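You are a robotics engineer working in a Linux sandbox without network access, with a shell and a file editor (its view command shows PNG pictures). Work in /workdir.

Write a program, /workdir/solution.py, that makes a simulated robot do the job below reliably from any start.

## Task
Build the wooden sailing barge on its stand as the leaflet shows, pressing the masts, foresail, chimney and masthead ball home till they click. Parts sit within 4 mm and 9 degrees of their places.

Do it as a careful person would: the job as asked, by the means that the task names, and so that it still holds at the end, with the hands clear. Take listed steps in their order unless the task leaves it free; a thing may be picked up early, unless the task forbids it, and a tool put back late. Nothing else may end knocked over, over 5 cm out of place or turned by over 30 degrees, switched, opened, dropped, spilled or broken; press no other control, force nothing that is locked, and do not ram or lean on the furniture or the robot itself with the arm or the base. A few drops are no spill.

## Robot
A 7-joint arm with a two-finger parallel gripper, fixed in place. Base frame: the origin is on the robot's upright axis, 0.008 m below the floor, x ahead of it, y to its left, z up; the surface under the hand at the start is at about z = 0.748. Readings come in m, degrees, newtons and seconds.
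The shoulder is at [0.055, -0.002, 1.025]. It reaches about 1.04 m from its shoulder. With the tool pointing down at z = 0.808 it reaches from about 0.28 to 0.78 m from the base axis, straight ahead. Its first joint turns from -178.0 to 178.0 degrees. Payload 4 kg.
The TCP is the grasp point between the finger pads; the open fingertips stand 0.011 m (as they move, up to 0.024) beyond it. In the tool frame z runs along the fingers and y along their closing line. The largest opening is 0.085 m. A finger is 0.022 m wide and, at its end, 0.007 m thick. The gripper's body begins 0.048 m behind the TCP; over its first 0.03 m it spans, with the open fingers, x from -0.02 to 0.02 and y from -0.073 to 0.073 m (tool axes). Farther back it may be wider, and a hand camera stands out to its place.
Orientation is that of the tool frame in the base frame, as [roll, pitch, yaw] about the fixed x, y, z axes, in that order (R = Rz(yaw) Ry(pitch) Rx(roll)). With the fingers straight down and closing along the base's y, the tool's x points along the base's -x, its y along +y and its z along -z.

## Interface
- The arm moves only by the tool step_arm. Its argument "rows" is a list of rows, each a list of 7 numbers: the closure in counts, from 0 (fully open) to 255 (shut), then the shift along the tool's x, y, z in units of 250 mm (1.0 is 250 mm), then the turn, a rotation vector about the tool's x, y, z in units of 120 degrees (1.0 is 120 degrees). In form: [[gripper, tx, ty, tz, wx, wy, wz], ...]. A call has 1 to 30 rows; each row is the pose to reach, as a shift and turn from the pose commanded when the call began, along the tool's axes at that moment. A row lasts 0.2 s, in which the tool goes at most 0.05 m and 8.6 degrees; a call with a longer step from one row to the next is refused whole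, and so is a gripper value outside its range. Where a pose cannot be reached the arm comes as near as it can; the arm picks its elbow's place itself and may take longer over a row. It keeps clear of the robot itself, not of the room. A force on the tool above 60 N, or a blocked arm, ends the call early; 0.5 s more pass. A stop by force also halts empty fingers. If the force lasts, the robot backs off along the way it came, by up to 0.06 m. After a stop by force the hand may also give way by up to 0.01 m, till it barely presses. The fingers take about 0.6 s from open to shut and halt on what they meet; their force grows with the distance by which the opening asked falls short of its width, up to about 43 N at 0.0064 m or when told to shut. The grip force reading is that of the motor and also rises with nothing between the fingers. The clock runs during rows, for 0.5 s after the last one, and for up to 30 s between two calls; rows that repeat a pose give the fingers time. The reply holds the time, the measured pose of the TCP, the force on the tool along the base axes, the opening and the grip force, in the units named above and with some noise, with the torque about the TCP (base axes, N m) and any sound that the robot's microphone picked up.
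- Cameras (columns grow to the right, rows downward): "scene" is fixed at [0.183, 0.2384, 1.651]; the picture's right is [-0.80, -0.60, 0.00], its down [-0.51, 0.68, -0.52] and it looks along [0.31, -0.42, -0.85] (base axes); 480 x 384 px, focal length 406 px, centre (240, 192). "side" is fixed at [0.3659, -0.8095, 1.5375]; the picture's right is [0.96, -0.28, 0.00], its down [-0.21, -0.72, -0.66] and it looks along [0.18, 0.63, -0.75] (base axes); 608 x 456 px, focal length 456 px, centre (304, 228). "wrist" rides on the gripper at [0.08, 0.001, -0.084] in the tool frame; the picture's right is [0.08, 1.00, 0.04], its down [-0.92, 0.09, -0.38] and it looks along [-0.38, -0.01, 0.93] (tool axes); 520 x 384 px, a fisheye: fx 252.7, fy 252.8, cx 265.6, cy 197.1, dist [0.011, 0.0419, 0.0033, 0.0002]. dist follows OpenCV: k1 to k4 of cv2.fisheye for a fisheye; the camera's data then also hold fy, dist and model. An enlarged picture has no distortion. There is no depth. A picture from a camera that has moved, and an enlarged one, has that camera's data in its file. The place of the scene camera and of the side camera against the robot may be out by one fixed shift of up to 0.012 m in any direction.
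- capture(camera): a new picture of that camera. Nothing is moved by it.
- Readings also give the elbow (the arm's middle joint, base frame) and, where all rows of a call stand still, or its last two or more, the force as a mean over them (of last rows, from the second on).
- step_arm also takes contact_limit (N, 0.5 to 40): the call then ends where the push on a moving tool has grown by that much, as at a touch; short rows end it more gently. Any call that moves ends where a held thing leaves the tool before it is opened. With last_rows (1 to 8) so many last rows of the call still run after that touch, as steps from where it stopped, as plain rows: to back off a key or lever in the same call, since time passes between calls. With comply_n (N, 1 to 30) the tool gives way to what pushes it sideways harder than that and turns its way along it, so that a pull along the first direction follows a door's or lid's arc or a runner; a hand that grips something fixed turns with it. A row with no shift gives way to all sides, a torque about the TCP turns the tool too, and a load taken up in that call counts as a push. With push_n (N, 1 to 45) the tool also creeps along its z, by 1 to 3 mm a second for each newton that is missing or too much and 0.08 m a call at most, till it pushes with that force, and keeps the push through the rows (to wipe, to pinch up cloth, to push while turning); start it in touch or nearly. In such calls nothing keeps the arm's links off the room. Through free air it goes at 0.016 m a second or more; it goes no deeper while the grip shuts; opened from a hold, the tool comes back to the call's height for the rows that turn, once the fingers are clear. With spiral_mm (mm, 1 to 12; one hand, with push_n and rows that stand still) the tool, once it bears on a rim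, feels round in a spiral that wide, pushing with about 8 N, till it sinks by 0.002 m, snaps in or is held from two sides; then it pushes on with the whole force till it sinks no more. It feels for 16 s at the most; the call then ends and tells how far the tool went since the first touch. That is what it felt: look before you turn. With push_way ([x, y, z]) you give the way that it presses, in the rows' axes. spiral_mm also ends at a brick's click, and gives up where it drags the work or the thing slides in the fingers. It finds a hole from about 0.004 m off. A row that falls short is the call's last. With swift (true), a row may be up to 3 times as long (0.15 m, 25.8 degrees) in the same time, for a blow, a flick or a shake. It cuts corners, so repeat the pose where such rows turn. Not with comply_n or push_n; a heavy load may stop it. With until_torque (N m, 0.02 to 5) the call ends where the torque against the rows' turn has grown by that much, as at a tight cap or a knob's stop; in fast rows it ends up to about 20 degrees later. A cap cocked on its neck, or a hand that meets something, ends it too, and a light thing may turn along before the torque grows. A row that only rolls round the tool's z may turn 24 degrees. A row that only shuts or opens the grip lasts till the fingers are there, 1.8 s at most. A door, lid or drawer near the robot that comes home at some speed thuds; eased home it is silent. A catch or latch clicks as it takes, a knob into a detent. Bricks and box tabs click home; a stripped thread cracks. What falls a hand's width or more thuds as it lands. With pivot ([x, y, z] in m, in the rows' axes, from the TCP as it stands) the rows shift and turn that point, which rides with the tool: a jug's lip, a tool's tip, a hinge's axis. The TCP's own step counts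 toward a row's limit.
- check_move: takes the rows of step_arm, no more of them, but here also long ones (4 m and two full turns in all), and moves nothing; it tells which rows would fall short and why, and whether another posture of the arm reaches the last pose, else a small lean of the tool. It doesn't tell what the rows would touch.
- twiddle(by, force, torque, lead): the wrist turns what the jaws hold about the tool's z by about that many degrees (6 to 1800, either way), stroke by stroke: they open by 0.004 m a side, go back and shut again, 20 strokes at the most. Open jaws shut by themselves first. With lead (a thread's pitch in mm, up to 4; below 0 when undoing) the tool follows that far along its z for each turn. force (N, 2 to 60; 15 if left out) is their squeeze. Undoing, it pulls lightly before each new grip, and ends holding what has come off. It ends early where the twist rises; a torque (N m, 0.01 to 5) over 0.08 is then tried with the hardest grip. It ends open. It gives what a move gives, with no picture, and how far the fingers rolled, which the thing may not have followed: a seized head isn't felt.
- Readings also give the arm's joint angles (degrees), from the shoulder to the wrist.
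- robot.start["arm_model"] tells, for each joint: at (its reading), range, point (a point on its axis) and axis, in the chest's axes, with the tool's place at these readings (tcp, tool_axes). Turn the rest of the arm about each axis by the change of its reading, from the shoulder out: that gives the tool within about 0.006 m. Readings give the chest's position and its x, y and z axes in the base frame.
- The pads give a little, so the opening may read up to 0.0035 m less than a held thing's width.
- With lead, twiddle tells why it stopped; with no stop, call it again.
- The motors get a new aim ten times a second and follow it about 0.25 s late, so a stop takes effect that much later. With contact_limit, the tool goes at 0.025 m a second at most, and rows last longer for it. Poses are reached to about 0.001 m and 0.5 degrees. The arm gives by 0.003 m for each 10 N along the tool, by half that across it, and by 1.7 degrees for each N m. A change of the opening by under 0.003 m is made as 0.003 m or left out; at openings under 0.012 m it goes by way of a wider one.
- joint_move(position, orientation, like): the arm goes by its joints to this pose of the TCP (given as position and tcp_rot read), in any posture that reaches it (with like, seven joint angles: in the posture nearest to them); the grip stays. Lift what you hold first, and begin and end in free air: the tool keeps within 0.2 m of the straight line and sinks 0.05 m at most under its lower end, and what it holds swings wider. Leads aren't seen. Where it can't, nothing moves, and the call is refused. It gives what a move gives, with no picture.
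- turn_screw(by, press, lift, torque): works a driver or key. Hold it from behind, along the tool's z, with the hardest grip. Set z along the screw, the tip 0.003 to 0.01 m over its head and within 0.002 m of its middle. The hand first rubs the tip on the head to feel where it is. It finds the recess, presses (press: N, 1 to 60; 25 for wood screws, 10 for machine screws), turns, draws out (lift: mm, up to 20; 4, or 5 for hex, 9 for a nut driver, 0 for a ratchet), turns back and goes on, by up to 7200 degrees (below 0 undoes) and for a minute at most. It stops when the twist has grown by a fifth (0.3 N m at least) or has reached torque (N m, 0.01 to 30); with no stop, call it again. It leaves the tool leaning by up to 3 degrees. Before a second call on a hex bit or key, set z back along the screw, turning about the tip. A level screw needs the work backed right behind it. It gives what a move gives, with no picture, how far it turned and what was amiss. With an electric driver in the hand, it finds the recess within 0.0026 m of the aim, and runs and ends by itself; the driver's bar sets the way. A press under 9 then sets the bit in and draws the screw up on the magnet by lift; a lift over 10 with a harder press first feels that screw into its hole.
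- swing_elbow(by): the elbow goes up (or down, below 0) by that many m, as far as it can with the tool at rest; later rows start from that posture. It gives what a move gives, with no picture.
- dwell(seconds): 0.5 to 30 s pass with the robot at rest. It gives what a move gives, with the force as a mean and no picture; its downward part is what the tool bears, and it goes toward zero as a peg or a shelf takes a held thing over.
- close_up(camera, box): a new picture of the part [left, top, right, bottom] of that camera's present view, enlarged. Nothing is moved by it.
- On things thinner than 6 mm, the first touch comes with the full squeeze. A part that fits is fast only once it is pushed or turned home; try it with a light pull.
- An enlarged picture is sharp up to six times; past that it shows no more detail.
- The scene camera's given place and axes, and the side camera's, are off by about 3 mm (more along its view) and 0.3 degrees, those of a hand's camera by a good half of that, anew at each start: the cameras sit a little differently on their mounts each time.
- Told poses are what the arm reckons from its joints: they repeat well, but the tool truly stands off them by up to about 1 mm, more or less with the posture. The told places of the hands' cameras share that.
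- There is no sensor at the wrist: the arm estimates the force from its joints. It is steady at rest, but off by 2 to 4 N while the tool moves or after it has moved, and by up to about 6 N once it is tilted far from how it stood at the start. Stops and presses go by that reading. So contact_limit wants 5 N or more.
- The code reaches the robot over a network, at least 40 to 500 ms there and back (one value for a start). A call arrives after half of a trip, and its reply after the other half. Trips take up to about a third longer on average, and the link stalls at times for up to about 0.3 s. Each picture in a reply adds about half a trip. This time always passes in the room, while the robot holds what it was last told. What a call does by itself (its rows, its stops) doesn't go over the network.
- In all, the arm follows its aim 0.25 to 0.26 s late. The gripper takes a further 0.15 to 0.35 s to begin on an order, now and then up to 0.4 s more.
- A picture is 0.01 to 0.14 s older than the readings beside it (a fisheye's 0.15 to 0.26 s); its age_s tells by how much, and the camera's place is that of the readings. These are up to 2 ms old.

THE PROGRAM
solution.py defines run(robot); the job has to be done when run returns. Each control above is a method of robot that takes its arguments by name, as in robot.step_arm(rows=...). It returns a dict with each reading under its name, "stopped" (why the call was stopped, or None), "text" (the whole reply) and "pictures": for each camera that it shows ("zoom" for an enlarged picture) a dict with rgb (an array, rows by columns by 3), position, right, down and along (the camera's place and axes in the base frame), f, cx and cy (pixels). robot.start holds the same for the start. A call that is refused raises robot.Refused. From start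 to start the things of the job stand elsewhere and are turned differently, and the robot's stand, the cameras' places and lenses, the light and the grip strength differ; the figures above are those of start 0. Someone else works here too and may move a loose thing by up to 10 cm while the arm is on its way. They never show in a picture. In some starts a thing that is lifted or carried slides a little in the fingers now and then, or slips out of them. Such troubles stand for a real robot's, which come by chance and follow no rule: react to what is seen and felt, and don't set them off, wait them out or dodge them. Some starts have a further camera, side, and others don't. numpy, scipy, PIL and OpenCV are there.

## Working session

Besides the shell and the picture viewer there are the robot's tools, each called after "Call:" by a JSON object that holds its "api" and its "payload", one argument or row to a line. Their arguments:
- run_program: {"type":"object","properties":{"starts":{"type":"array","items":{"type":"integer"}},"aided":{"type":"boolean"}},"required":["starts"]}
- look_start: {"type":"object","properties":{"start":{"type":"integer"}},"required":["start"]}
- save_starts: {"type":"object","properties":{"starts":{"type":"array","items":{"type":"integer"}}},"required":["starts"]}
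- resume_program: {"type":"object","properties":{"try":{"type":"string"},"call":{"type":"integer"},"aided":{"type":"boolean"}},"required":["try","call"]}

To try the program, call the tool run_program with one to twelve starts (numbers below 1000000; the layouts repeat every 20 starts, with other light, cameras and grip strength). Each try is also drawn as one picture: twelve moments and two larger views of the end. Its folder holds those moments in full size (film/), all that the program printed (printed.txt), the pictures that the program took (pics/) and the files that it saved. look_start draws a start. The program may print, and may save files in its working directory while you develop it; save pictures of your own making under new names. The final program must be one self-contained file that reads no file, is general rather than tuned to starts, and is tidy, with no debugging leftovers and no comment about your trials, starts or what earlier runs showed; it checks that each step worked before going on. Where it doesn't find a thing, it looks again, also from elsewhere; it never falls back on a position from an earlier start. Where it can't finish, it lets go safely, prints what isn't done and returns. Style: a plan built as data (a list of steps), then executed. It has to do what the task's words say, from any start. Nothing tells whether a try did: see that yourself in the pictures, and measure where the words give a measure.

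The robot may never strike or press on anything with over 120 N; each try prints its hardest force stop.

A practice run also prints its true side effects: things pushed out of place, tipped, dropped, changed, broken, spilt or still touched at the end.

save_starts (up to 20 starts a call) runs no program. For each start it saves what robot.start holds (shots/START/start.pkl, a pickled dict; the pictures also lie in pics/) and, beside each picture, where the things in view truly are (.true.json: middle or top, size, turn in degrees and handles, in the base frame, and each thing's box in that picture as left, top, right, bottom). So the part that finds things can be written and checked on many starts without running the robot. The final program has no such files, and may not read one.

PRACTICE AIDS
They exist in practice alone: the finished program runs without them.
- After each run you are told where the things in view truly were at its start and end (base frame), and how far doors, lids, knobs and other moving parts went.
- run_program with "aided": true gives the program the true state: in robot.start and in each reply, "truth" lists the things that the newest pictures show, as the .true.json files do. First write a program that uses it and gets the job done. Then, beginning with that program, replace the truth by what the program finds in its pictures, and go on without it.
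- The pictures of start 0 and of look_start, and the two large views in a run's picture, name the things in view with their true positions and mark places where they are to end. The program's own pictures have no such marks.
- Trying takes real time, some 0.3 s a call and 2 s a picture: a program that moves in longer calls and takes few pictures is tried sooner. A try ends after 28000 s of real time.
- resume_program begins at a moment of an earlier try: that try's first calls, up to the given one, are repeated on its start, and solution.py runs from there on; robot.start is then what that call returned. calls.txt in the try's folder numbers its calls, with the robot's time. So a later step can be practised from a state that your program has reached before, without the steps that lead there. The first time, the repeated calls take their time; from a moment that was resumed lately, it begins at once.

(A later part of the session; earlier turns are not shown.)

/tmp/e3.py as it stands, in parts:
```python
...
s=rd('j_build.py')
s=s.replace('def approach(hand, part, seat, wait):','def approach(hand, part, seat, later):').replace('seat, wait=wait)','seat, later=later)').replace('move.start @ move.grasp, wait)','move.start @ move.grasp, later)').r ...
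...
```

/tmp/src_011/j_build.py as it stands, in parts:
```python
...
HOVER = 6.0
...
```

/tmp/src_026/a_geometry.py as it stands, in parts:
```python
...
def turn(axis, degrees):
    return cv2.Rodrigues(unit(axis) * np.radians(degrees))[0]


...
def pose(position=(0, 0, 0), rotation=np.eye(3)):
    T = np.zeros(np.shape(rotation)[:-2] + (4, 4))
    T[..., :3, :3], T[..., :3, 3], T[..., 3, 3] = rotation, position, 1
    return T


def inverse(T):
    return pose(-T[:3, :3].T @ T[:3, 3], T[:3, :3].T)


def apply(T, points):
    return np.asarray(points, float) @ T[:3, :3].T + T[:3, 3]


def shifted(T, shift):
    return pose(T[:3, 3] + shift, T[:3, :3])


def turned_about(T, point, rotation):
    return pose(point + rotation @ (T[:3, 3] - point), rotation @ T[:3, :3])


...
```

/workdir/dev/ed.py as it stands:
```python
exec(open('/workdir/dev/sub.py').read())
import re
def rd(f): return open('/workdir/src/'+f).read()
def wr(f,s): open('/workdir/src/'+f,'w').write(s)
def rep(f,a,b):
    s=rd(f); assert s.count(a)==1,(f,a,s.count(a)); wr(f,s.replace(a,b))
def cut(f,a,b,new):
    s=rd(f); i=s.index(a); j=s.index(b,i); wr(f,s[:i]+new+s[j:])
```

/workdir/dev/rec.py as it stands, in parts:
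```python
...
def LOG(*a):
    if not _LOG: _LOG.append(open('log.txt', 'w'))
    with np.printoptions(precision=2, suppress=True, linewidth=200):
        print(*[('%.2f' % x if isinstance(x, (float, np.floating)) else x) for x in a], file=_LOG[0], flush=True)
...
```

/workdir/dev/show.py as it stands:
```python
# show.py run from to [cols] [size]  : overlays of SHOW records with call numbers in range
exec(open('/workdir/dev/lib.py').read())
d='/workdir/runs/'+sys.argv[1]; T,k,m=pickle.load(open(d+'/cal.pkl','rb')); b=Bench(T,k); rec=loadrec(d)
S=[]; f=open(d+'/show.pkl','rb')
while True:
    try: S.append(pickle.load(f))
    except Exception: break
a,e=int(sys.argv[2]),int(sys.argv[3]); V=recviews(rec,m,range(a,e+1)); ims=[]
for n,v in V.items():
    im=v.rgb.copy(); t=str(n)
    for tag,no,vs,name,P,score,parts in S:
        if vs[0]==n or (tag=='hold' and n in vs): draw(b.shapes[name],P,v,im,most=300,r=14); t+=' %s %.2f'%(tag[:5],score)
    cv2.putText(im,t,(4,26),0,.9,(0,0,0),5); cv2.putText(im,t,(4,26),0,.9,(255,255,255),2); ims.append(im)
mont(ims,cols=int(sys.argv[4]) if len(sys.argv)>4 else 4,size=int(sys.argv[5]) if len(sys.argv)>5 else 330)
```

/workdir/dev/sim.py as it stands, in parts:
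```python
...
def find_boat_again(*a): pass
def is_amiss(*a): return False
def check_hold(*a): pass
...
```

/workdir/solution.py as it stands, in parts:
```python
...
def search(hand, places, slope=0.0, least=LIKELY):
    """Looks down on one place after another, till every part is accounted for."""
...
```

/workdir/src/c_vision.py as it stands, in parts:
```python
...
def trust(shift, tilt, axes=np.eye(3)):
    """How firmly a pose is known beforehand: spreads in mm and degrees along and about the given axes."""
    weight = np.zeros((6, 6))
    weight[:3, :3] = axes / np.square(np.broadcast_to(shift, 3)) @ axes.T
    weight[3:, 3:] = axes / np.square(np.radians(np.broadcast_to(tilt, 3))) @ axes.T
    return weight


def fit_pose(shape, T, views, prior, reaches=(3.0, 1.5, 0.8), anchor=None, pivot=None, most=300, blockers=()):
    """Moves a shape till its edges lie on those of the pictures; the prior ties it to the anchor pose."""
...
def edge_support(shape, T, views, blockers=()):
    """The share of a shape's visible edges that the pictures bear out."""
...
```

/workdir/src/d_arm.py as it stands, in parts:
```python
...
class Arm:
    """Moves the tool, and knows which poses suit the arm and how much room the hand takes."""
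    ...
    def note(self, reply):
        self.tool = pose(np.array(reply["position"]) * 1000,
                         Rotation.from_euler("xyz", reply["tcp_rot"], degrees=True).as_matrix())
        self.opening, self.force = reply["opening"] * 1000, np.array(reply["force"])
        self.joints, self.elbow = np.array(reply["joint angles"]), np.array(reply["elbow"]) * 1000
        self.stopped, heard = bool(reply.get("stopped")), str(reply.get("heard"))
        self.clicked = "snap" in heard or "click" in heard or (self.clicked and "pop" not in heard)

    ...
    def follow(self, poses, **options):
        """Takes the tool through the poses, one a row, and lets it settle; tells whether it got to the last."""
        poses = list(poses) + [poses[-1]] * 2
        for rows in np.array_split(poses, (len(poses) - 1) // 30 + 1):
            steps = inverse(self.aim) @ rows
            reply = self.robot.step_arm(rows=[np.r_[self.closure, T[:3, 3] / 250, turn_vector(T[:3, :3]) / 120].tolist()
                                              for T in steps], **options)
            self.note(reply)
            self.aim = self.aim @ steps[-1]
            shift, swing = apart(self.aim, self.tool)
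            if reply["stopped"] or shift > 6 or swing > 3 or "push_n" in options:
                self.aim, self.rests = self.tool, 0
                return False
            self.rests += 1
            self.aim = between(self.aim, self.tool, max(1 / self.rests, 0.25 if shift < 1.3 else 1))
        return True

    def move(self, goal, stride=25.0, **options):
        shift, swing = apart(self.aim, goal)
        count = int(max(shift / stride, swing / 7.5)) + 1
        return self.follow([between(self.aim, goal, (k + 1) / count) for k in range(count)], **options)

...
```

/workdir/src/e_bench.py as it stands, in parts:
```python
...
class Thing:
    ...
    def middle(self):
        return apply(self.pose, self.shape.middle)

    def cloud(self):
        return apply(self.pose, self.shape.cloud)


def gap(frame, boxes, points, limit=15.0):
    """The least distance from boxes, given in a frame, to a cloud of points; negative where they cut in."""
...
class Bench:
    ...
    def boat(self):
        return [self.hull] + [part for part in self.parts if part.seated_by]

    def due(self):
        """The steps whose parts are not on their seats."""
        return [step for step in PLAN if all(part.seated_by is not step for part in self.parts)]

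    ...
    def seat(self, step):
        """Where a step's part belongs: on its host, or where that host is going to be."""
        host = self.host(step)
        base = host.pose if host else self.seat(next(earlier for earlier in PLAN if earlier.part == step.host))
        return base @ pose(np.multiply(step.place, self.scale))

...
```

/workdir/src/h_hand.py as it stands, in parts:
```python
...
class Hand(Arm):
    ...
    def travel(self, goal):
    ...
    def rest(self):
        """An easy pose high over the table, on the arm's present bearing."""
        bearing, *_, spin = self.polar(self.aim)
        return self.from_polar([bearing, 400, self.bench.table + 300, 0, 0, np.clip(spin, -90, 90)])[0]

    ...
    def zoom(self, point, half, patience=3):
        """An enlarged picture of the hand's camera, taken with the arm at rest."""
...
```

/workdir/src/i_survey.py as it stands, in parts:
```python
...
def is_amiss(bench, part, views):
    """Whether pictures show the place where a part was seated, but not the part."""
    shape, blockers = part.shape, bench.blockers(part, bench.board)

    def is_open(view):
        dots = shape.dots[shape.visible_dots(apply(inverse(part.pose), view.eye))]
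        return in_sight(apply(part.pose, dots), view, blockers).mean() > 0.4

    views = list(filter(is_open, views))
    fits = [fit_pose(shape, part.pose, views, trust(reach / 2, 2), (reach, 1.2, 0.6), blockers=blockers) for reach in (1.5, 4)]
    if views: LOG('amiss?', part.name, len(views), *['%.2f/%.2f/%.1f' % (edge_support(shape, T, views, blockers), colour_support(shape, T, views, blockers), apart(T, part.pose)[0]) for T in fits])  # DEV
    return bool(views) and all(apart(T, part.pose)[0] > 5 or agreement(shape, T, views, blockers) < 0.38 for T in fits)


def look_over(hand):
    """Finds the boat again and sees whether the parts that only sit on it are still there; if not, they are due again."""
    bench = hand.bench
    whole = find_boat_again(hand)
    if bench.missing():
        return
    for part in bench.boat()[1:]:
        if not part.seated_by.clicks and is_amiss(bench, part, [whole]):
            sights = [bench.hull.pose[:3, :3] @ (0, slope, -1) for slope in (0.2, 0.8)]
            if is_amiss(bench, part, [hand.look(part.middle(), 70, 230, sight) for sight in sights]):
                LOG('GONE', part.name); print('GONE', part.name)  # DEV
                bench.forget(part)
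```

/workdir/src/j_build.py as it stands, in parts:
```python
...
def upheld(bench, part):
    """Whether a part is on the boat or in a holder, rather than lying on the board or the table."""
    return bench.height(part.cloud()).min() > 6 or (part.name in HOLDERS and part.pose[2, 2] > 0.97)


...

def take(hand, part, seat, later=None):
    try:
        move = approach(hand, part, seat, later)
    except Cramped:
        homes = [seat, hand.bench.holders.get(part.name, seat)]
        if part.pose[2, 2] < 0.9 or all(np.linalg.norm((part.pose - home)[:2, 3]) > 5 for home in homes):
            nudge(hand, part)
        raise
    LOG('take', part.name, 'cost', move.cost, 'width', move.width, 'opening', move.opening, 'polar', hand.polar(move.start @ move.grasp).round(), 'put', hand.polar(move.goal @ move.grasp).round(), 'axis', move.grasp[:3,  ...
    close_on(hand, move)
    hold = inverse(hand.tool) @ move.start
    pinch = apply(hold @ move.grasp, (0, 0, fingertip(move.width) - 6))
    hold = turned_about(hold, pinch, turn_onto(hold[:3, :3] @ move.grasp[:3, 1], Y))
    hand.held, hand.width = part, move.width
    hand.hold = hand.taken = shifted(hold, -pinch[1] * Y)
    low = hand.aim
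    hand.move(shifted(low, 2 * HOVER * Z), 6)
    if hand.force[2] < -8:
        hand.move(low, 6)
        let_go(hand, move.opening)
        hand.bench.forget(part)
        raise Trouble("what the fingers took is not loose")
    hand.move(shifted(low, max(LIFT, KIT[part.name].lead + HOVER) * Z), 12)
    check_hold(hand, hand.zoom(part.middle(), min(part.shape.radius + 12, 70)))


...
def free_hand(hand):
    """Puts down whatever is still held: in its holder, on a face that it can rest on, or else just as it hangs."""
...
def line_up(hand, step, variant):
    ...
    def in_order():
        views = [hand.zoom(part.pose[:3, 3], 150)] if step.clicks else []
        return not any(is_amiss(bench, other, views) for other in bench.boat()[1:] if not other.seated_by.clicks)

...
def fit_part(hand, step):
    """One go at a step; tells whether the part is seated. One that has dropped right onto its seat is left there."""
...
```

```bash
cd /workdir && cat runs/036_start105/log.txt | sed 's/mean force[^]]*]//; s/step_arm//; s/ j \[[^]]*\]//' | cut -c1-150 | grep -v "watch\|close_up" | head -130; python3 dev/show.py 036_start105 36 80 6 230
```

```text
hull [720.72 -92.08 796.5 ] scale 0.9846 mount [-1.13 -1.95  2.59]
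STEP foresail
  #1 swing_elbow 0 {'by': 0.3} t 801.30 [ 734.5 -309.2  876.3] F [0.9, 0.7, 0.4] op 3.6 out of reach, approached as far as the arm can: row 1
  #2  21  t 806.40 [ 679.2 -344.   882.8] F [1.1, 0.0, 0.5] op 3.6
  #3  21  t 811.30 [ 668.8 -394.4  883.5] F [-0.4, 0.1, -0.6] op 3.6 
hold foresail [0.8, 0.48] [115, 143] 0.78 slid [0.55 0.15 3.17] turned [ 0.08  0.72 -0.01] vs truth 
  #6  5  t 814.00 [ 667.5 -395.2  885.9] F [0.9, 0.9, 0.5] op 3.6 
  #7  16 {'contact_limit': 6} t 817.90 [ 667.8 -393.9  847. ] F [1.0, 0.8, 1.5] op 3.6 
insert foresail off [ 0.57  0.79 -1.25]
  #8  3  t 819.60 [ 667.1 -395.   846.9] F [0.6, 1.5, -0.3] op 16.0 
  #9  6  t 821.50 [ 644.1 -397.3  885.6] F [0.7, 0.1, 0.2] op 16.0 
  #10  3  t 823.80 [ 644.1 -397.2  885.3] F [0.6, 0.1, 0.2] op 85.2 
  #11  11  t 826.70 [ 688.4 -336.6  948.6] F [-0.3, 0.4, -0.1] op 85.2 
recognise foresail 1 score 0.85 moved [-1.62 -0.74  0.48] axis 1.0 up [0.02 0.01 1.  ] other 0.00 vs truth 
  #13  27  t 833.90 [ 658.4 -396.1  888.7] F [0.4, -0.5, -0.3] op 85.2 
recognise foresail 2 score 0.80 moved [-0.1   0.13  0.14] axis 0.2 up [0.02 0.01 1.  ] other 0.00 vs truth 
take foresail cost 2.18 width 3.58 opening 15.58 polar [-33. 727. 846.  11. -12.  39.] put [-14. 687. 896. -14.  -5. -70.] axis [ 0. -1.  0.] tip [-64
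  #15  3  t 836.50 [ 658.8 -396.   889.1] F [0.4, -0.5, -0.3] op 15.2 
  #16  3  t 837.80 [ 663.1 -395.3  875.2] F [-0.2, -0.4, 0.2] op 15.2 
  #17  13 {'contact_limit': 6} t 841.00 [ 670.6 -393.5  846.1] F [0.6, 0.1, -0.8] op 15.2 
  #18  3  t 842.70 [ 670.7 -393.6  846.3] F [0.9, 0.1, -0.7] op 3.6 
  #19  5  t 844.40 [ 670.7 -393.9  858.4] F [-1.1, 1.2, -0.7] op 3.6 
  #20  4  t 845.90 [ 671.1 -394.2  878.3] F [-1.2, -0.1, -1.7] op 3.6 
hold foresail [0.7, 0.72] [194, 106] 0.75 slid [0.24 0.22 0.19] turned [-0.13  0.29  0.09] vs truth 
  #23  23  t 852.30 [ 728.9 -162.   931.1] F [0.0, -0.5, 1.1] op 3.6 
host hull [0.24 0.81 0.17] [-1.71  2.85 -0.  ] boat [ 0.8  -0.67  0.  ]
amiss? lifebuoy 1 0.74/0.93/0.9 0.75/0.92/1.0
amiss? windlass 1 0.03/0.37/0.6 0.17/0.42/2.6
  #26  18  t 857.50 [ 657.1  -83.7 1079.5] F [-0.7, 1.0, 1.2] op 3.6 
refind board 0.70 [ 0.73 -1.1  -0.  ] 0.03
  #29  10  t 861.30 [617.2  12.9 947.9] F [-0.1, -1.1, 0.6] op 3.6 
  #31  17  t 865.90 [ 646.4 -235.7  929.4] F [-0.6, -0.2, 1.8] op 3.6 
refind hull 0.68 [-0.07  0.67 -0.01] 0.10
amiss? lifebuoy 1 0.64/0.97/1.0 0.65/0.95/1.4
amiss? port leeboard 1 0.67/0.99/0.6 0.65/0.98/0.8
amiss? long hatch cover 1 0.59/0.72/1.0 0.60/0.74/1.8
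amiss? barrel 1 0.56/0.90/0.2 0.66/0.90/1.8
amiss? rudder 1 0.55/0.99/0.6 0.57/0.99/1.0
amiss? barrel 1 0.64/0.93/0.2 0.70/0.91/1.4
amiss? deck cabin 1 0.81/0.99/1.1 0.68/0.99/1.4
amiss? windlass 1 0.11/0.30/0.4 0.28/0.35/2.4
  #33 swing_elbow 0 {'by': 0.3} t 869.30 [ 645.9 -235.9  929.3] F [-0.7, 0.6, 0.0] op 3.6 out of reach, approached as far as the arm can: row 1
  #34  6  t 871.20 [ 678.  -246.2  919. ] F [-0.8, -0.2, 1.1] op 3.6 
  #36  7  t 873.70 [ 635.9 -269.7  897.3] F [0.0, 0.1, 1.1] op 3.6 
amiss? windlass 2 0.11/0.27/0.5 0.10/0.29/1.1
GONE windlass
amiss? barrel 1 0.59/0.90/1.3 0.63/0.90/2.2
amiss? barrel 1 0.37/0.89/0.8 0.39/0.90/1.4
amiss? short hatch cover 1 0.59/0.37/0.6 0.58/0.36/1.0
amiss? starboard leeboard 1 0.47/0.72/0.3 0.44/0.72/0.6
TROUBLE foresail an earlier part has left its seat
  #38  12  t 877.30 [ 672.  -392.6  885.2] F [-0.1, 0.7, -0.5] op 3.6 
hold foresail [0.71, 0.72] [194, 108] 0.75 slid [0.37 0.24 0.31] turned [-0.13 -0.02  0.04] vs truth 
  #41  5  t 880.00 [ 671.9 -392.6  885.2] F [-0.1, 0.7, -0.5] op 3.6 
  #42  16 {'contact_limit': 6} t 883.90 [ 671.9 -392.   845.9] F [0.5, 0.5, -0.5] op 3.6 
insert foresail off [ 0.14  0.52 -1.59]
  #43  3  t 885.60 [ 671.9 -392.1  846.2] F [0.1, 0.5, -0.2] op 16.0 
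  #44  6  t 887.50 [ 659.8 -393.8  888.9] F [0.3, 0.1, -0.3] op 16.0 
STEP windlass
  #45  12  t 890.70 [ 671.8 -195.8 1022.6] F [-0.5, -0.1, -0.8] op 16.0 
  #47  6  t 893.00 [ 739.5 -168.8 1011.8] F [-0.6, -0.4, 0.6] op 16.0 
  #49  9  t 895.90 [ 545.8 -202.8 1022.4] F [-0.8, 0.7, -0.1] op 16.0 
  #51  11  t 899.20 [ 728.1 -374.9 1001.1] F [-0.2, 0.5, 0.1] op 16.0 
  #53 swing_elbow 0 {'by': 0.3} t 900.80 [ 727.8 -375.2 1001.2] F [-0.7, 0.6, -0.7] op 16.0 out of reach, approached as far as the arm can: row 1
  #54  15  t 904.50 [ 695.6   23.  1022.2] F [0.4, 0.5, -0.3] op 16.0 
  #56  16  t 908.90 [ 577.2 -407.7 1021.7] F [-0.3, 0.8, 1.4] op 16.0 
  #60  16  t 914.10 [ 518.5    4.5 1022.1] F [1.1, -0.3, -0.6] op 16.0 
  #62  11  t 917.40 [ 374.2 -205.6 1021.7] F [-0.8, 0.0, -0.1] op 16.0 
  #64 swing_elbow 0 {'by': 0.3} t 918.80 [ 374.3 -205.6 1021.6] F [-0.7, 0.0, 0.0] op 16.0 out of reach, approached as far as the arm can: row 1
  #65  16  t 922.70 [ 384.2 -498.  1004.4] F [-0.5, -0.7, 0.7] op 16.0 
  #68  20  t 928.40 [ 341.2  -12.6 1021.2] F [-0.8, -0.4, -1.0] op 16.0 
  #71  15  t 933.00 [ 672.   232.9 1020.1] F [0.2, -0.5, -0.6] op 16.0 
  #73  9  t 935.80 [ 498.1  208.9 1021.7] F [-0.3, 0.4, -0.8] op 16.0 
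  #76  9  t 939.20 [ 325.4  183.7 1021.4] F [0.4, -0.6, -0.4] op 16.0 
search missing ['windlass']
  #79  22  t 945.20 [ 713.2 -208.6 1008.5] F [0.4, -0.5, -0.6] op 16.0 
  #81  9  t 948.10 [ 608.  -165.   980.8] F [0.5, -0.1, 0.4] op 16.0 
search boat 110.00 windlass 0.69 [126.58  -2.63  15.28] [0.03 0.   1.  ]
  #83  3  t 953.20 [ 607.6 -164.8  980.3] F [0.9, -0.1, 1.4] op 85.2 
  #84  7  t 955.40 [ 656.  -194.8  896.8] F [-0.4, 1.1, 0.5] op 85.2 
recognise windlass 1 score 0.88 moved [ 0.37 -0.1  -1.11] axis 1.4 up [0.03 0.03 1.  ] other 0.00 vs truth 
  #86  21  t 961.20 [ 728.1 -202.9  875.5] F [-1.3, -0.8, -0.3] op 85.2 
recognise windlass 2 score 0.72 moved [-0.87 -0.15 -1.03] axis 0.9 up [0.03 0.01 1.  ] other 0.00 vs truth 
take windlass cost 1.09 width 43.12 opening 55.12 polar [-18. 704. 831. -15.  -8. 117.] put [-17. 704. 827. -14.  -6. 113.] axis [0. 1. 0.] tip [7. 0.
  #89  3  t 963.90 [ 728.1 -203.2  875.7] F [-1.1, -0.4, -1.1] op 55.2 
  #90  3  t 965.20 [ 728.5 -207.7  859.6] F [0.1, 0.7, -0.4] op 55.2 
  #91  12 {'contact_limit': 6} t 968.30 [ 730.7 -216.6  830.9] F [1.4, 1.3, -0.3] op 55.2 
  #92  3  t 970.50 [ 730.6 -216.6  831. ] F [1.6, 1.0, -0.3] op 43.2 
  #93  5  t 972.20 [ 730.7 -213.8  840. ] F [-0.8, 4.0, -6.5] op 43.2 
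  #94  4  t 973.70 [ 729.9 -218.1  865.8] F [-0.2, 3.1, -6.8] op 43.2 
hold windlass [0.71, 0.34] [187, 139] 0.62 slid [ 0.31  0.18 -1.06] turned [ 0.36 -8.86  0.22] vs truth 
  #97  6  t 976.60 [ 732.1 -215.8  864.7] F [-1.3, -3.6, -2.1] op 43.2 
  #98  6  t 978.70 [ 733.8 -210.8  942. ] F [0.8, -0.7, -6.6] op 43.2 
  #99  15  t 982.50 [ 440.5 -123.3 1038.5] F [1.6, -0.2, -8.9] op 43.2 
  #100 joint_move 0  t 984.10 [ 441.2 -122.5 1040.7] F [0.7, -0.5, -1.4] op 43.2 heard: thud
  #101  13  t 987.50 [ 733.7 -211.3  862.2] F [1.0, 0.6, -0.3] op 43.2 
host hull [0.24 0.16 0.15] [-0.46  1.18 -0.  ] boat [-0.51 -0.33 -0.  ]
  #103  27  t 994.20 [ 657.   -84.8 1081.2] F [0.0, -0.4, -0.4] op 43.2 
refind board 0.68 [ 0.09 -1.02 -0.  ] 0.05
  #106  10  t 998.00 [647.1 -10.6 948. ] F [-0.4, 0.1, 0.0] op 43.2 
  #108  14  t 1001.90 [ 671.6 -255.9  913.8] F [1.1, 0.2, 0.4] op 43.2 
refind hull 0.13 [31.36 34.68 -0.03] 4.28
TROUBLE windlass the hull is not where it was
  #110 swing_elbow 0 {'by': 0.3} t 1004.60 [ 671.9 -255.8  913.8] F [1.8, -0.2, 0.0] op 43.2 out of reach, approached as far as the arm can: row 1
  #111  15  t 1008.20 [ 464.3 -216.   848.4] F [0.2, 1.5, 4.8] op 43.2  stops so far: 1, the hardest at 79 N stopped in row 15: the force on the tool 
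  #112  6  t 1010.10 [ 464.7 -215.8  927.3] F [-0.2, 0.3, -1.6] op 43.2  stops so far: 1, the hardest at 79 N
  #113  8  t 1012.40 [ 412.9 -188.5 1038.9] F [0.7, 0.1, -2.9] op 43.2  stops so far: 1, the hardest at 79 N
  #114 joint_move 0  t 1015.00 [ 412.5 -188.7 1039.4] F [0.5, -0.8, -1.9] op 43.2 stops so far: 1, the hardest at 79 N
Traceback (most recent call last):
  File "solution.py", line 2360, in run
    try: _run(rec)
         ~~~~^^^^^
  File "solution.py", line 2301, in run
    carry_out(hand, fit_part, bench.due()[0])
    ~~~~~~~~~^^^^^^^^^^^^^^^^^^^^^^^^^^^^^^^^
  File "solution.py", line 2240, in carry_out
    free_hand(hand)
    ~~~~~~~~~^^^^^^
  File "solution.py", line 1989, in free_hand
    raise Lost("it cannot be put down")
<run_path>.Lost: it cannot be put down
Traceback (most recent call last):
  File "/workdir/dev/show.py", line 8, in <module>
    a,e=int(sys.argv[2]),int(sys.argv[3]); V=recviews(rec,m,range(a,e+1)); ims=[]
                                             ~~~~~~~~^^^^^^^^^^^^^^^^^^^^
  File "<string>", line 24, in recviews
KeyError: 'wrist'
```

```bash
cd /workdir && printf 'def run(robot):\n    pass\n' > solution.py; python3 - <<'EOF'
import re,glob,numpy as np
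A=[]
for f in sorted(glob.glob('/workdir/runs/035_*/log.txt')):
    L=open(f).read().split('\n')
    for i,l in enumerate(L):
        if l.startswith('take'):
            F=[]
            for m in L[i+1:]:
                if m.startswith('TROUBLE'): F=[];break
                if 'close_up' in m: break
                g=re.search(r'F \[([^]]*)\]',m)
                if g: F.append([float(x) for x in g.group(1).split(',')])
            if len(F)>=5: A.append((F[-2][2],F[-1][2],F[-2][2]-F[0][2],F[-1][2]-F[0][2],f[-11:-8],l[5:18]))
a=np.array([x[:4] for x in A]); print(len(a),np.percentile(a,[0,1,5,50,100],axis=0).round(1))
print(sorted(A)[:4]); print(sorted(A,key=lambda x:x[1])[:4])
EOF
```

```text
262 [[-3.8 -4.5 -4.5 -4.2]
 [-3.6 -3.4 -4.1 -3.6]
 [-2.5 -2.5 -3.1 -3. ]
 [-0.6 -0.5 -1.  -0.7]
 [ 1.7  3.9  2.6  2.2]]
[(-3.8, -3.5, -1.2999999999999998, -1.0, '113', 'main mast cos'), (-3.8, -2.0, -2.0999999999999996, -0.30000000000000004, '113', 'small mast co'), (-3.7, -2.2, -2.5, -1.0000000000000002, '113', 'barrel cost 0'), (-3.6, -0.9, -3.6, -0.9, '105', 'topsail cost ')]
[(-2.1, -4.5, -1.8, -4.2, '113', 'topsail cost '), (-2.3, -4.0, -1.9, -3.6, '113', 'lifebuoy cost'), (-3.8, -3.5, -1.2999999999999998, -1.0, '113', 'main mast cos'), (-3.4, -3.4, -3.0, -3.0, '113', 'foresail cost')]
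```

Call:
{"api": "resume_program", "payload": {
  "try": "035_start105",
  "call": 427
}}

```text
start 105: the program ran to its end; ended at 787 s after 0 calls; force stops 0; side effects: none; picture: runs/037_start105/film.png
truly, at the start (base frame, m): rudder middle [0.57, 0.086, 0.77], turned 114.0 degrees; leeboard middle [0.5, 0.09, 0.757], turned 46.0 degrees; leeboard middle [0.648, -0.363, 0.757], turned 26.0 degrees; deck cabin middle [0.535, 0.252, 0.76], turned -1.0 degrees; long hatch cover middle [0.393, -0.182, 0.754], turned 83.0 degrees; toy barrel middle [0.63, -0.005, 0.76], turned 50.0 degrees; toy barrel middle [0.494, -0.065, 0.751], turned 98.0 degrees; toy barrel middle [0.456, -0.122, 0.751], turned 122.0 degrees; toy barrel middle [0.531, -0.36, 0.751], turned -9.0 degrees; short hatch cover middle [0.541, -0.182, 0.762], turned 15.0 degrees; lifebuoy middle [0.6, -0.211, 0.754], turned -155.0 degrees; windlass middle [0.584, -0.462, 0.75], turned -113.0 degrees; topsail middle [0.696, 0.134, 0.762], turned 40.0 degrees; stove chimney middle [0.482, 0.194, 0.747], turned 4.0 degrees; small mast middle [0.764, 0.183, 0.799], turned -84.0 degrees; main mast middle [0.82, -0.325, 0.832], turned -84.0 degrees
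truly, at the end (base frame, m): rudder middle [0.701, 0.077, 0.791], turned -84.0 degrees; leeboard middle [0.676, -0.078, 0.791], turned -84.0 degrees; leeboard middle [0.758, -0.069, 0.791], turned -84.0 degrees; deck cabin middle [0.71, -0.004, 0.813], turned -84.0 degrees; long hatch cover middle [0.718, -0.074, 0.811], turned -84.0 degrees; toy barrel middle [0.717, -0.063, 0.824], turned 132.0 degrees; toy barrel middle [0.714, -0.042, 0.824], turned 42.0 degrees; toy barrel middle [0.719, -0.085, 0.824], turned 65.0 degrees; toy barrel middle [0.722, -0.107, 0.824], turned -80.0 degrees; short hatch cover middle [0.728, -0.169, 0.811], turned -84.0 degrees; lifebuoy middle [0.729, -0.17, 0.818], turned -96.0 degrees; windlass middle [0.731, -0.215, 0.811], turned -81.0 degrees; topsail middle [0.419, -0.33, 0.754], turned 45.0 degrees; stove chimney middle [0.71, -0.004, 0.831], turned 22.0 degrees; small mast middle [0.765, 0.183, 0.799], turned -84.0 degrees; main mast middle [0.82, -0.325, 0.832], turned -84.0 degrees
```

Call:
{"api": "resume_program", "payload": {
  "try": "035_start105",
  "call": 423
}}

```text
start 105: the program ran to its end; ended at 775 s after 0 calls; force stops 0; side effects: none; picture: runs/038_start105/film.png
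truly, at the start (base frame, m): rudder middle [0.57, 0.086, 0.77], turned 114.0 degrees; leeboard middle [0.5, 0.09, 0.757], turned 46.0 degrees; leeboard middle [0.648, -0.363, 0.757], turned 26.0 degrees; deck cabin middle [0.535, 0.252, 0.76], turned -1.0 degrees; long hatch cover middle [0.393, -0.182, 0.754], turned 83.0 degrees; toy barrel middle [0.63, -0.005, 0.76], turned 50.0 degrees; toy barrel middle [0.494, -0.065, 0.751], turned 98.0 degrees; toy barrel middle [0.456, -0.122, 0.751], turned 122.0 degrees; toy barrel middle [0.531, -0.36, 0.751], turned -9.0 degrees; short hatch cover middle [0.541, -0.182, 0.762], turned 15.0 degrees; lifebuoy middle [0.6, -0.211, 0.754], turned -155.0 degrees; windlass middle [0.584, -0.462, 0.75], turned -113.0 degrees; topsail middle [0.696, 0.134, 0.762], turned 40.0 degrees; stove chimney middle [0.482, 0.194, 0.747], turned 4.0 degrees; small mast middle [0.764, 0.183, 0.799], turned -84.0 degrees; main mast middle [0.82, -0.325, 0.832], turned -84.0 degrees
truly, at the end (base frame, m): rudder middle [0.701, 0.077, 0.791], turned -84.0 degrees; leeboard middle [0.676, -0.078, 0.791], turned -84.0 degrees; leeboard middle [0.758, -0.069, 0.791], turned -84.0 degrees; deck cabin middle [0.71, -0.004, 0.813], turned -84.0 degrees; long hatch cover middle [0.718, -0.074, 0.811], turned -84.0 degrees; toy barrel middle [0.717, -0.063, 0.824], turned 132.0 degrees; toy barrel middle [0.714, -0.042, 0.824], turned 42.0 degrees; toy barrel middle [0.719, -0.085, 0.824], turned 65.0 degrees; toy barrel middle [0.722, -0.107, 0.824], turned -80.0 degrees; short hatch cover middle [0.728, -0.169, 0.811], turned -84.0 degrees; lifebuoy middle [0.729, -0.17, 0.818], turned -96.0 degrees; windlass middle [0.731, -0.215,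 0.811], turned -81.0 degrees; topsail middle [0.419, -0.33, 0.754], turned 45.0 degrees; stove chimney middle [0.71, -0.004, 0.831], turned 22.0 degrees; small mast middle [0.765, 0.183, 0.799], turned -84.0 degrees; main mast middle [0.82, -0.325, 0.832], turned -84.0 degrees
```

Call:
{"api": "resume_program", "payload": {
  "try": "035_start105",
  "call": 410
}}

```text
start 105: the program ran to its end; ended at 747 s after 0 calls; force stops 0; side effects: barge chimney is still touched; picture: runs/039_start105/film.png
truly, at the start (base frame, m): rudder middle [0.57, 0.086, 0.77], turned 114.0 degrees; leeboard middle [0.5, 0.09, 0.757], turned 46.0 degrees; leeboard middle [0.648, -0.363, 0.757], turned 26.0 degrees; deck cabin middle [0.535, 0.252, 0.76], turned -1.0 degrees; long hatch cover middle [0.393, -0.182, 0.754], turned 83.0 degrees; toy barrel middle [0.63, -0.005, 0.76], turned 50.0 degrees; toy barrel middle [0.494, -0.065, 0.751], turned 98.0 degrees; toy barrel middle [0.456, -0.122, 0.751], turned 122.0 degrees; toy barrel middle [0.531, -0.36, 0.751], turned -9.0 degrees; short hatch cover middle [0.541, -0.182, 0.762], turned 15.0 degrees; lifebuoy middle [0.6, -0.211, 0.754], turned -155.0 degrees; windlass middle [0.584, -0.462, 0.75], turned -113.0 degrees; topsail middle [0.696, 0.134, 0.762], turned 40.0 degrees; stove chimney middle [0.482, 0.194, 0.747], turned 4.0 degrees; small mast middle [0.764, 0.183, 0.799], turned -84.0 degrees; main mast middle [0.82, -0.325, 0.832], turned -84.0 degrees
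truly, at the end (base frame, m): rudder middle [0.701, 0.077, 0.791], turned -84.0 degrees; leeboard middle [0.676, -0.078, 0.791], turned -84.0 degrees; leeboard middle [0.758, -0.069, 0.791], turned -84.0 degrees; deck cabin middle [0.71, -0.004, 0.813], turned -84.0 degrees; long hatch cover middle [0.718, -0.074, 0.811], turned -84.0 degrees; toy barrel middle [0.717, -0.063, 0.824], turned 132.0 degrees; toy barrel middle [0.714, -0.042, 0.824], turned 42.0 degrees; toy barrel middle [0.719, -0.085, 0.824], turned 65.0 degrees; toy barrel middle [0.722, -0.107, 0.824], turned -80.0 degrees; short hatch cover middle [0.728, -0.169, 0.811], turned -84.0 degrees; lifebuoy middle [0.729, -0.17, 0.818], turned -96.0 degrees; windlass middle [0.73, -0.215, 0.811], turned -81.0 degrees; topsail middle [0.419, -0.33, 0.754], turned 45.0 degrees; stove chimney middle [0.709, -0.005, 0.847], turned 22.0 degrees; small mast middle [0.764, 0.183, 0.799], turned -84.0 degrees; main mast middle [0.82, -0.325, 0.832], turned -84.0 degrees
```

```bash
cd /workdir && cat src/a_geometry.py src/b_kit.py src/d_arm.py > solution.py && cat >> solution.py <<'EOF'
def run(robot):
    a = Arm.__new__(Arm); a.robot = robot; a.clicked = a.cocked = False; a.note(robot.start); a.aim, a.rests, a.closure = a.tool, 1, 255.
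    low = a.aim; pinch = apply(low, (0, 0, 16))
    def say(t): print(t, a.force.round(1), (a.tool - low)[:3, 3].round(1))
    say('low')
    up = shifted(low, 12 * Z)
    a.move(up, 6); say('up')
    a.follow([up] * 20); say('wait')
    for axis, amp in ((1, 7), (0, 4), (2, 4), (1, 7), (0, 4), (2, 4)):
        a.follow([turned_about(up, pinch + 12 * Z, turn(low[:3, axis], amp * s)) for s in (1, 0, -1, 0) * 5]); say('axis %d' % axis)
    a.move(shifted(low, 20 * Z), 6); say('higher')
EOF
tail -3 runs/036_start105/calls.txt; grep -n " 970.5 " runs/036_start105/calls.txt
```

```text
546 1010.1 s step_arm
547 1012.4 s step_arm
548 1015.0 s joint_move
526:526 970.5 s step_arm
```

Call:
{"api": "resume_program", "payload": {
  "try": "036_start105",
  "call": 526
}}

```text
start 105: the program ran to its end; ended at 1009 s after 9 calls; force stops 0; side effects: barge windlass is still touched; picture: runs/040_start105/film.png
truly, at the start (base frame, m): rudder middle [0.57, 0.086, 0.77], turned 114.0 degrees; leeboard middle [0.5, 0.09, 0.757], turned 46.0 degrees; leeboard middle [0.648, -0.363, 0.757], turned 26.0 degrees; deck cabin middle [0.535, 0.252, 0.76], turned -1.0 degrees; long hatch cover middle [0.393, -0.182, 0.754], turned 83.0 degrees; toy barrel middle [0.63, -0.005, 0.76], turned 50.0 degrees; toy barrel middle [0.494, -0.065, 0.751], turned 98.0 degrees; toy barrel middle [0.456, -0.122, 0.751], turned 122.0 degrees; toy barrel middle [0.531, -0.36, 0.751], turned -9.0 degrees; short hatch cover middle [0.541, -0.182, 0.762], turned 15.0 degrees; lifebuoy middle [0.6, -0.211, 0.754], turned -155.0 degrees; windlass middle [0.584, -0.462, 0.75], turned -113.0 degrees; topsail middle [0.696, 0.134, 0.762], turned 40.0 degrees; stove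 chimney middle [0.482, 0.194, 0.747], turned 4.0 degrees; small mast middle [0.764, 0.183, 0.799], turned -84.0 degrees; main mast middle [0.82, -0.325, 0.832], turned -84.0 degrees
truly, at the end (base frame, m): rudder middle [0.702, 0.077, 0.787], turned -84.0 degrees; leeboard middle [0.676, -0.077, 0.795], turned -84.0 degrees; leeboard middle [0.759, -0.068, 0.795], turned -84.0 degrees; deck cabin middle [0.711, -0.003, 0.814], turned -84.0 degrees; long hatch cover middle [0.718, -0.073, 0.816], turned -84.0 degrees; toy barrel middle [0.717, -0.061, 0.827], turned 132.0 degrees; toy barrel middle [0.714, -0.04, 0.826], turned 42.0 degrees; toy barrel middle [0.719, -0.083, 0.829], turned 65.0 degrees; toy barrel middle [0.722, -0.105, 0.83], turned -80.0 degrees; short hatch cover middle [0.728, -0.168, 0.82], turned -84.0 degrees; lifebuoy middle [0.729, -0.168, 0.827], turned -97.0 degrees; windlass middle [0.73, -0.214, 0.822], turned -81.0 degrees; topsail middle [0.419, -0.33, 0.754], turned 45.0 degrees; stove chimney middle [0.71, -0.002, 0.832], turned 22.0 degrees; small mast middle [0.765, 0.183, 0.799], turned -84.0 degrees; main mast middle [0.82, -0.325, 0.832], turned -84.0 degrees
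low [ 1.6  1.  -0.3] [0. 0. 0.]
up [-0.8  4.  -6.5] [0.1 2.5 9.4]
wait [-0.8  3.3 -5.3] [ 0.  -0.7 12.9]
axis 1 [ 0.9 -2.  -3.5] [-0.2 -3.1 13.8]
axis 0 [ 1.4 -3.5 -2.4] [ 0.3 -0.9 12.9]
axis 2 [-0.1 -0.2 -2.8] [-0.3  1.6 11. ]
axis 1 [ 0.4 -2.6 -3.3] [-0.3 -0.3 12.4]
axis 0 [ 0.4 -0.3 -3.5] [ 0.2 -0.1 12.1]
axis 2 [-0.4 -1.8 -2.3] [-0.6 -1.  11.9]
higher [-1.   0.9 -5.6] [-0.1  1.4 18.8]
```

```bash
cd /workdir && cat > /tmp/e.py <<'EOF'
exec(open('/workdir/dev/ed.py').read())
rep('j_build.py', '''def take(hand, part, seat, later=None):
''', '''def lifts_boat(hand):
    """Whether the hull beside the held part shows better raised along with it than in its place."""
    hull, part = hand.bench.hull, hand.held
    if gap(hull.pose, hull.shape.boxes, part.cloud(), 50) > 45 or not upheld(hand.bench, part, 2 * HOVER):
        return False
    views, blockers = [hand.zoom(part.middle(), 90)], hand.bench.blockers(hull, hand.bench.board)
    fits = [fit_pose(hull.shape, shifted(hull.pose, rise * Z), views, trust((1, 1, 0.1 + rise / 5), 0.1 + rise / 4), (2, 1.2, 0.6),
                     pivot=apply(inverse(hull.pose), part.middle()), most=2000, blockers=blockers) for rise in (0, 6, 9, 12)]
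    staying, *raised = (edge_support(hull.shape, T, views, blockers) for T in fits)
    LOG('lifts boat?', staying, *raised)  # DEV
    return max(raised) > staying + 0.15


def take(hand, part, seat, later=None):
''')
rep('j_build.py', '    if hand.force[2] < -8:\n', '    if hand.force[2] < -8 or lifts_boat(hand):\n')
rep('j_build.py', ' or not upheld(hand.bench, part, 2 * HOVER)', '')
EOF
python3 /tmp/e.py; python3 dev/resume.py 035_start105 422 0 <<'EOF'
part.pose=bench.seat(step); part.seated_by=step
print(part.name,[s.part for s in bench.due()])
look_over(hand)
for _ in range(2):
    try: fit_part(hand, bench.due()[0])
    except Trouble as e: print(e)
free_hand(hand)
hand.travel(hand.rest())
EOF
./build.sh dev /tmp/extra.py
```

```text
2376 solution.py
```

Call:
{"api": "resume_program", "payload": {
  "try": "035_start105",
  "call": 421
}}

```text
start 105: the program ran to its end; ended at 972 s after 115 calls; force stops 0; side effects: none; picture: runs/041_start105/film.png
truly, at the start (base frame, m): rudder middle [0.57, 0.086, 0.77], turned 114.0 degrees; leeboard middle [0.5, 0.09, 0.757], turned 46.0 degrees; leeboard middle [0.648, -0.363, 0.757], turned 26.0 degrees; deck cabin middle [0.535, 0.252, 0.76], turned -1.0 degrees; long hatch cover middle [0.393, -0.182, 0.754], turned 83.0 degrees; toy barrel middle [0.63, -0.005, 0.76], turned 50.0 degrees; toy barrel middle [0.494, -0.065, 0.751], turned 98.0 degrees; toy barrel middle [0.456, -0.122, 0.751], turned 122.0 degrees; toy barrel middle [0.531, -0.36, 0.751], turned -9.0 degrees; short hatch cover middle [0.541, -0.182, 0.762], turned 15.0 degrees; lifebuoy middle [0.6, -0.211, 0.754], turned -155.0 degrees; windlass middle [0.584, -0.462, 0.75], turned -113.0 degrees; topsail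 middle [0.696, 0.134, 0.762], turned 40.0 degrees; stove chimney middle [0.482, 0.194, 0.747], turned 4.0 degrees; small mast middle [0.764, 0.183, 0.799], turned -84.0 degrees; main mast middle [0.82, -0.325, 0.832], turned -84.0 degrees
truly, at the end (base frame, m): rudder middle [0.701, 0.076, 0.791], turned -84.0 degrees; leeboard middle [0.676, -0.079, 0.791], turned -84.0 degrees; leeboard middle [0.758, -0.07, 0.791], turned -84.0 degrees; deck cabin middle [0.71, -0.006, 0.813], turned -84.0 degrees; long hatch cover middle [0.718, -0.076, 0.811], turned -84.0 degrees; toy barrel middle [0.716, -0.064, 0.824], turned 131.0 degrees; toy barrel middle [0.714, -0.043, 0.824], turned 42.0 degrees; toy barrel middle [0.719, -0.086, 0.824], turned 65.0 degrees; toy barrel middle [0.721, -0.109, 0.824], turned -80.0 degrees; short hatch cover middle [0.728, -0.171, 0.811], turned -84.0 degrees; lifebuoy middle [0.728, -0.171, 0.818], turned -97.0 degrees; windlass middle [0.729, -0.216, 0.811], turned -81.0 degrees; topsail middle [0.419, -0.33, 0.754], turned 45.0 degrees; stove chimney middle [0.71, -0.006, 0.831], turned 22.0 degrees; small mast middle [0.765, 0.183, 0.799], turned -84.0 degrees; main mast middle [0.82, -0.325, 0.832], turned -84.0 degrees
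chimney ['foresail', 'main mast', 'small mast', 'topsail', 'masthead ball']
GONE windlass
what the fingers took is not loose
what the fingers took is not loose
calls 115 real 243 cpu 12
```

```bash
cd /workdir && grep "lifts boat\|amiss\|refind" runs/041_start105/log.txt | cut -c1-120; sed -n '/^def fit_part/,/^def carry_out/p' src/j_build.py
```

```text
refind board 0.72 [ 0.33 -1.06 -0.  ] 0.07
refind hull 0.71 [-3.   -0.77 -0.01] 0.05
amiss? lifebuoy 1 0.65/0.95/0.8 0.66/0.94/1.1
amiss? port leeboard 1 0.68/0.98/0.2 0.67/0.98/0.2
amiss? long hatch cover 1 0.69/0.86/0.9 0.69/0.88/1.3
amiss? barrel 1 0.60/0.90/0.6 0.61/0.91/1.6
amiss? rudder 1 0.55/0.99/0.2 0.57/0.99/0.6
amiss? barrel 1 0.63/0.91/0.3 0.63/0.91/1.2
amiss? deck cabin 1 0.81/0.99/0.7 0.68/0.99/1.0
amiss? windlass 1 0.14/0.33/0.4 0.33/0.36/2.6
amiss? windlass 2 0.13/0.37/0.8 0.16/0.34/2.3
amiss? barrel 1 0.65/0.90/0.3 0.67/0.91/1.5
amiss? barrel 1 0.58/0.90/0.4 0.64/0.90/1.4
amiss? short hatch cover 1 0.61/0.36/0.3 0.61/0.36/0.7
amiss? starboard leeboard 1 0.65/0.99/0.4 0.65/0.99/0.5
lifts boat? 0.32 0.84 0.84 0.43
lifts boat? 0.30 0.83 0.75 0.43
def fit_part(hand, step):
    """One go at a step; tells whether the part is seated. One that has dropped right onto its seat is left there."""
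    bench, part = hand.bench, locate(hand, step)
    variant = next((way for way in alike(part.name, np.eye(4)) if is_near(part.pose, bench.seat(step) @ way, step)), None)
    if variant is None:
        variant = bring_to_seat(hand, part, step)
    else:
        hand.look(part.middle(), 60, 150 + part.shape.radius, bench.hull.pose[:3, :3] @ (0.3, 0.4, -1))
    if variant is None:
        return False
    make_fast(hand, part, step, variant)
    part.pose, part.seated_by, hand.clicked = bench.seat(step) @ variant, step, False
    with contextlib.suppress(Trouble, hand.robot.Refused):
        if part.name in HOLDERS:
            straighten(hand, part, step)
    with contextlib.suppress(Trouble, hand.robot.Refused):
        if step.clicks:
            look_over(hand)
    return True


def carry_out(hand, action, step):
```

```bash
cd /workdir && cat > /tmp/e.py <<'EOF'
exec(open('/workdir/dev/ed.py').read())
rep('j_build.py', '''    with contextlib.suppress(Trouble, hand.robot.Refused):
        if step.clicks:
''', '''        if step.clicks:
''')
rep('j_build.py', ''' for other in bench.boat()[1:] if not other.seated_by.clicks)''', ''' for other in bench.boat()[1:])''')
rep('i_survey.py', '''    """Whether pictures show the place where a part was seated, but not the part."""
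''', '''    """Whether pictures show the place where a part was seated, but not the part.

    One that has clicked is fast, and one that bears loose parts is in its place as long as they are.
    """
    borne = [other.seated_by for other in bench.boat()[1:] if other.seated_by.host == part.name]
    if part.seated_by.clicks or not all(step.clicks for step in borne):
        return False
''')
rep('i_survey.py', '''    for part in bench.boat()[1:]:
        if not part.seated_by.clicks and is_amiss(bench, part, [whole]):
''', '''    for part in sorted(bench.boat()[1:], key=lambda part: -part.pose[2, 3]):
        if is_amiss(bench, part, [whole]):
''')
rep('i_survey.py', 'sees whether the parts that only sit on it are still there; if not, they are due again.', 'sees whether its parts are still on their seats; those that are not are due again.')
EOF
python3 /tmp/e.py && ./build.sh dev && cp -r src /tmp/src_042 && python3 dev/sim.py 3 3 2>&1 | tail -3 | cut -c1-200
```

```text
2362 solution.py
    index = shape.visible_dots(apply(inverse(T), view.eye), most)
                                                 ^^^^^^^^
AttributeError: 'NoneType' object has no attribute 'eye'
```

```bash
cd /workdir && cat > /tmp/e.py <<'EOF'
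exec(open('/workdir/dev/ed.py').read())
rep('j_build.py', '''    """Whether the hull beside the held part shows better raised along with it than in its place."""''', '''    """Whether the hull under a part that has just been lifted shows better raised along with it than in its place."""''')
rep('j_build.py', '''part.cloud(), 50) > 45:''', '''part.cloud(), 50) > 45 or part.middle()[2] < hull.pose[2, 3]:''')
rep('j_build.py', 'return max(raised) > staying + 0.15', 'return max(raised) > max(staying + 0.2, 0.55)')
EOF
python3 /tmp/e.py && sed -i 's/^def is_amiss(\*a): return False/&\ndef lifts_boat(*a): return False/' dev/sim.py && ./build.sh dev && rm -r /tmp/src_042 && cp -r src /tmp/src_042 && python3 dev/sim.py 3 3 2>&1 | tail -3 | cut -c1-200
```

```text
2362 solution.py
3 takes 21 19s [('port l', 13.1), ('port l', 8.1)] []
```

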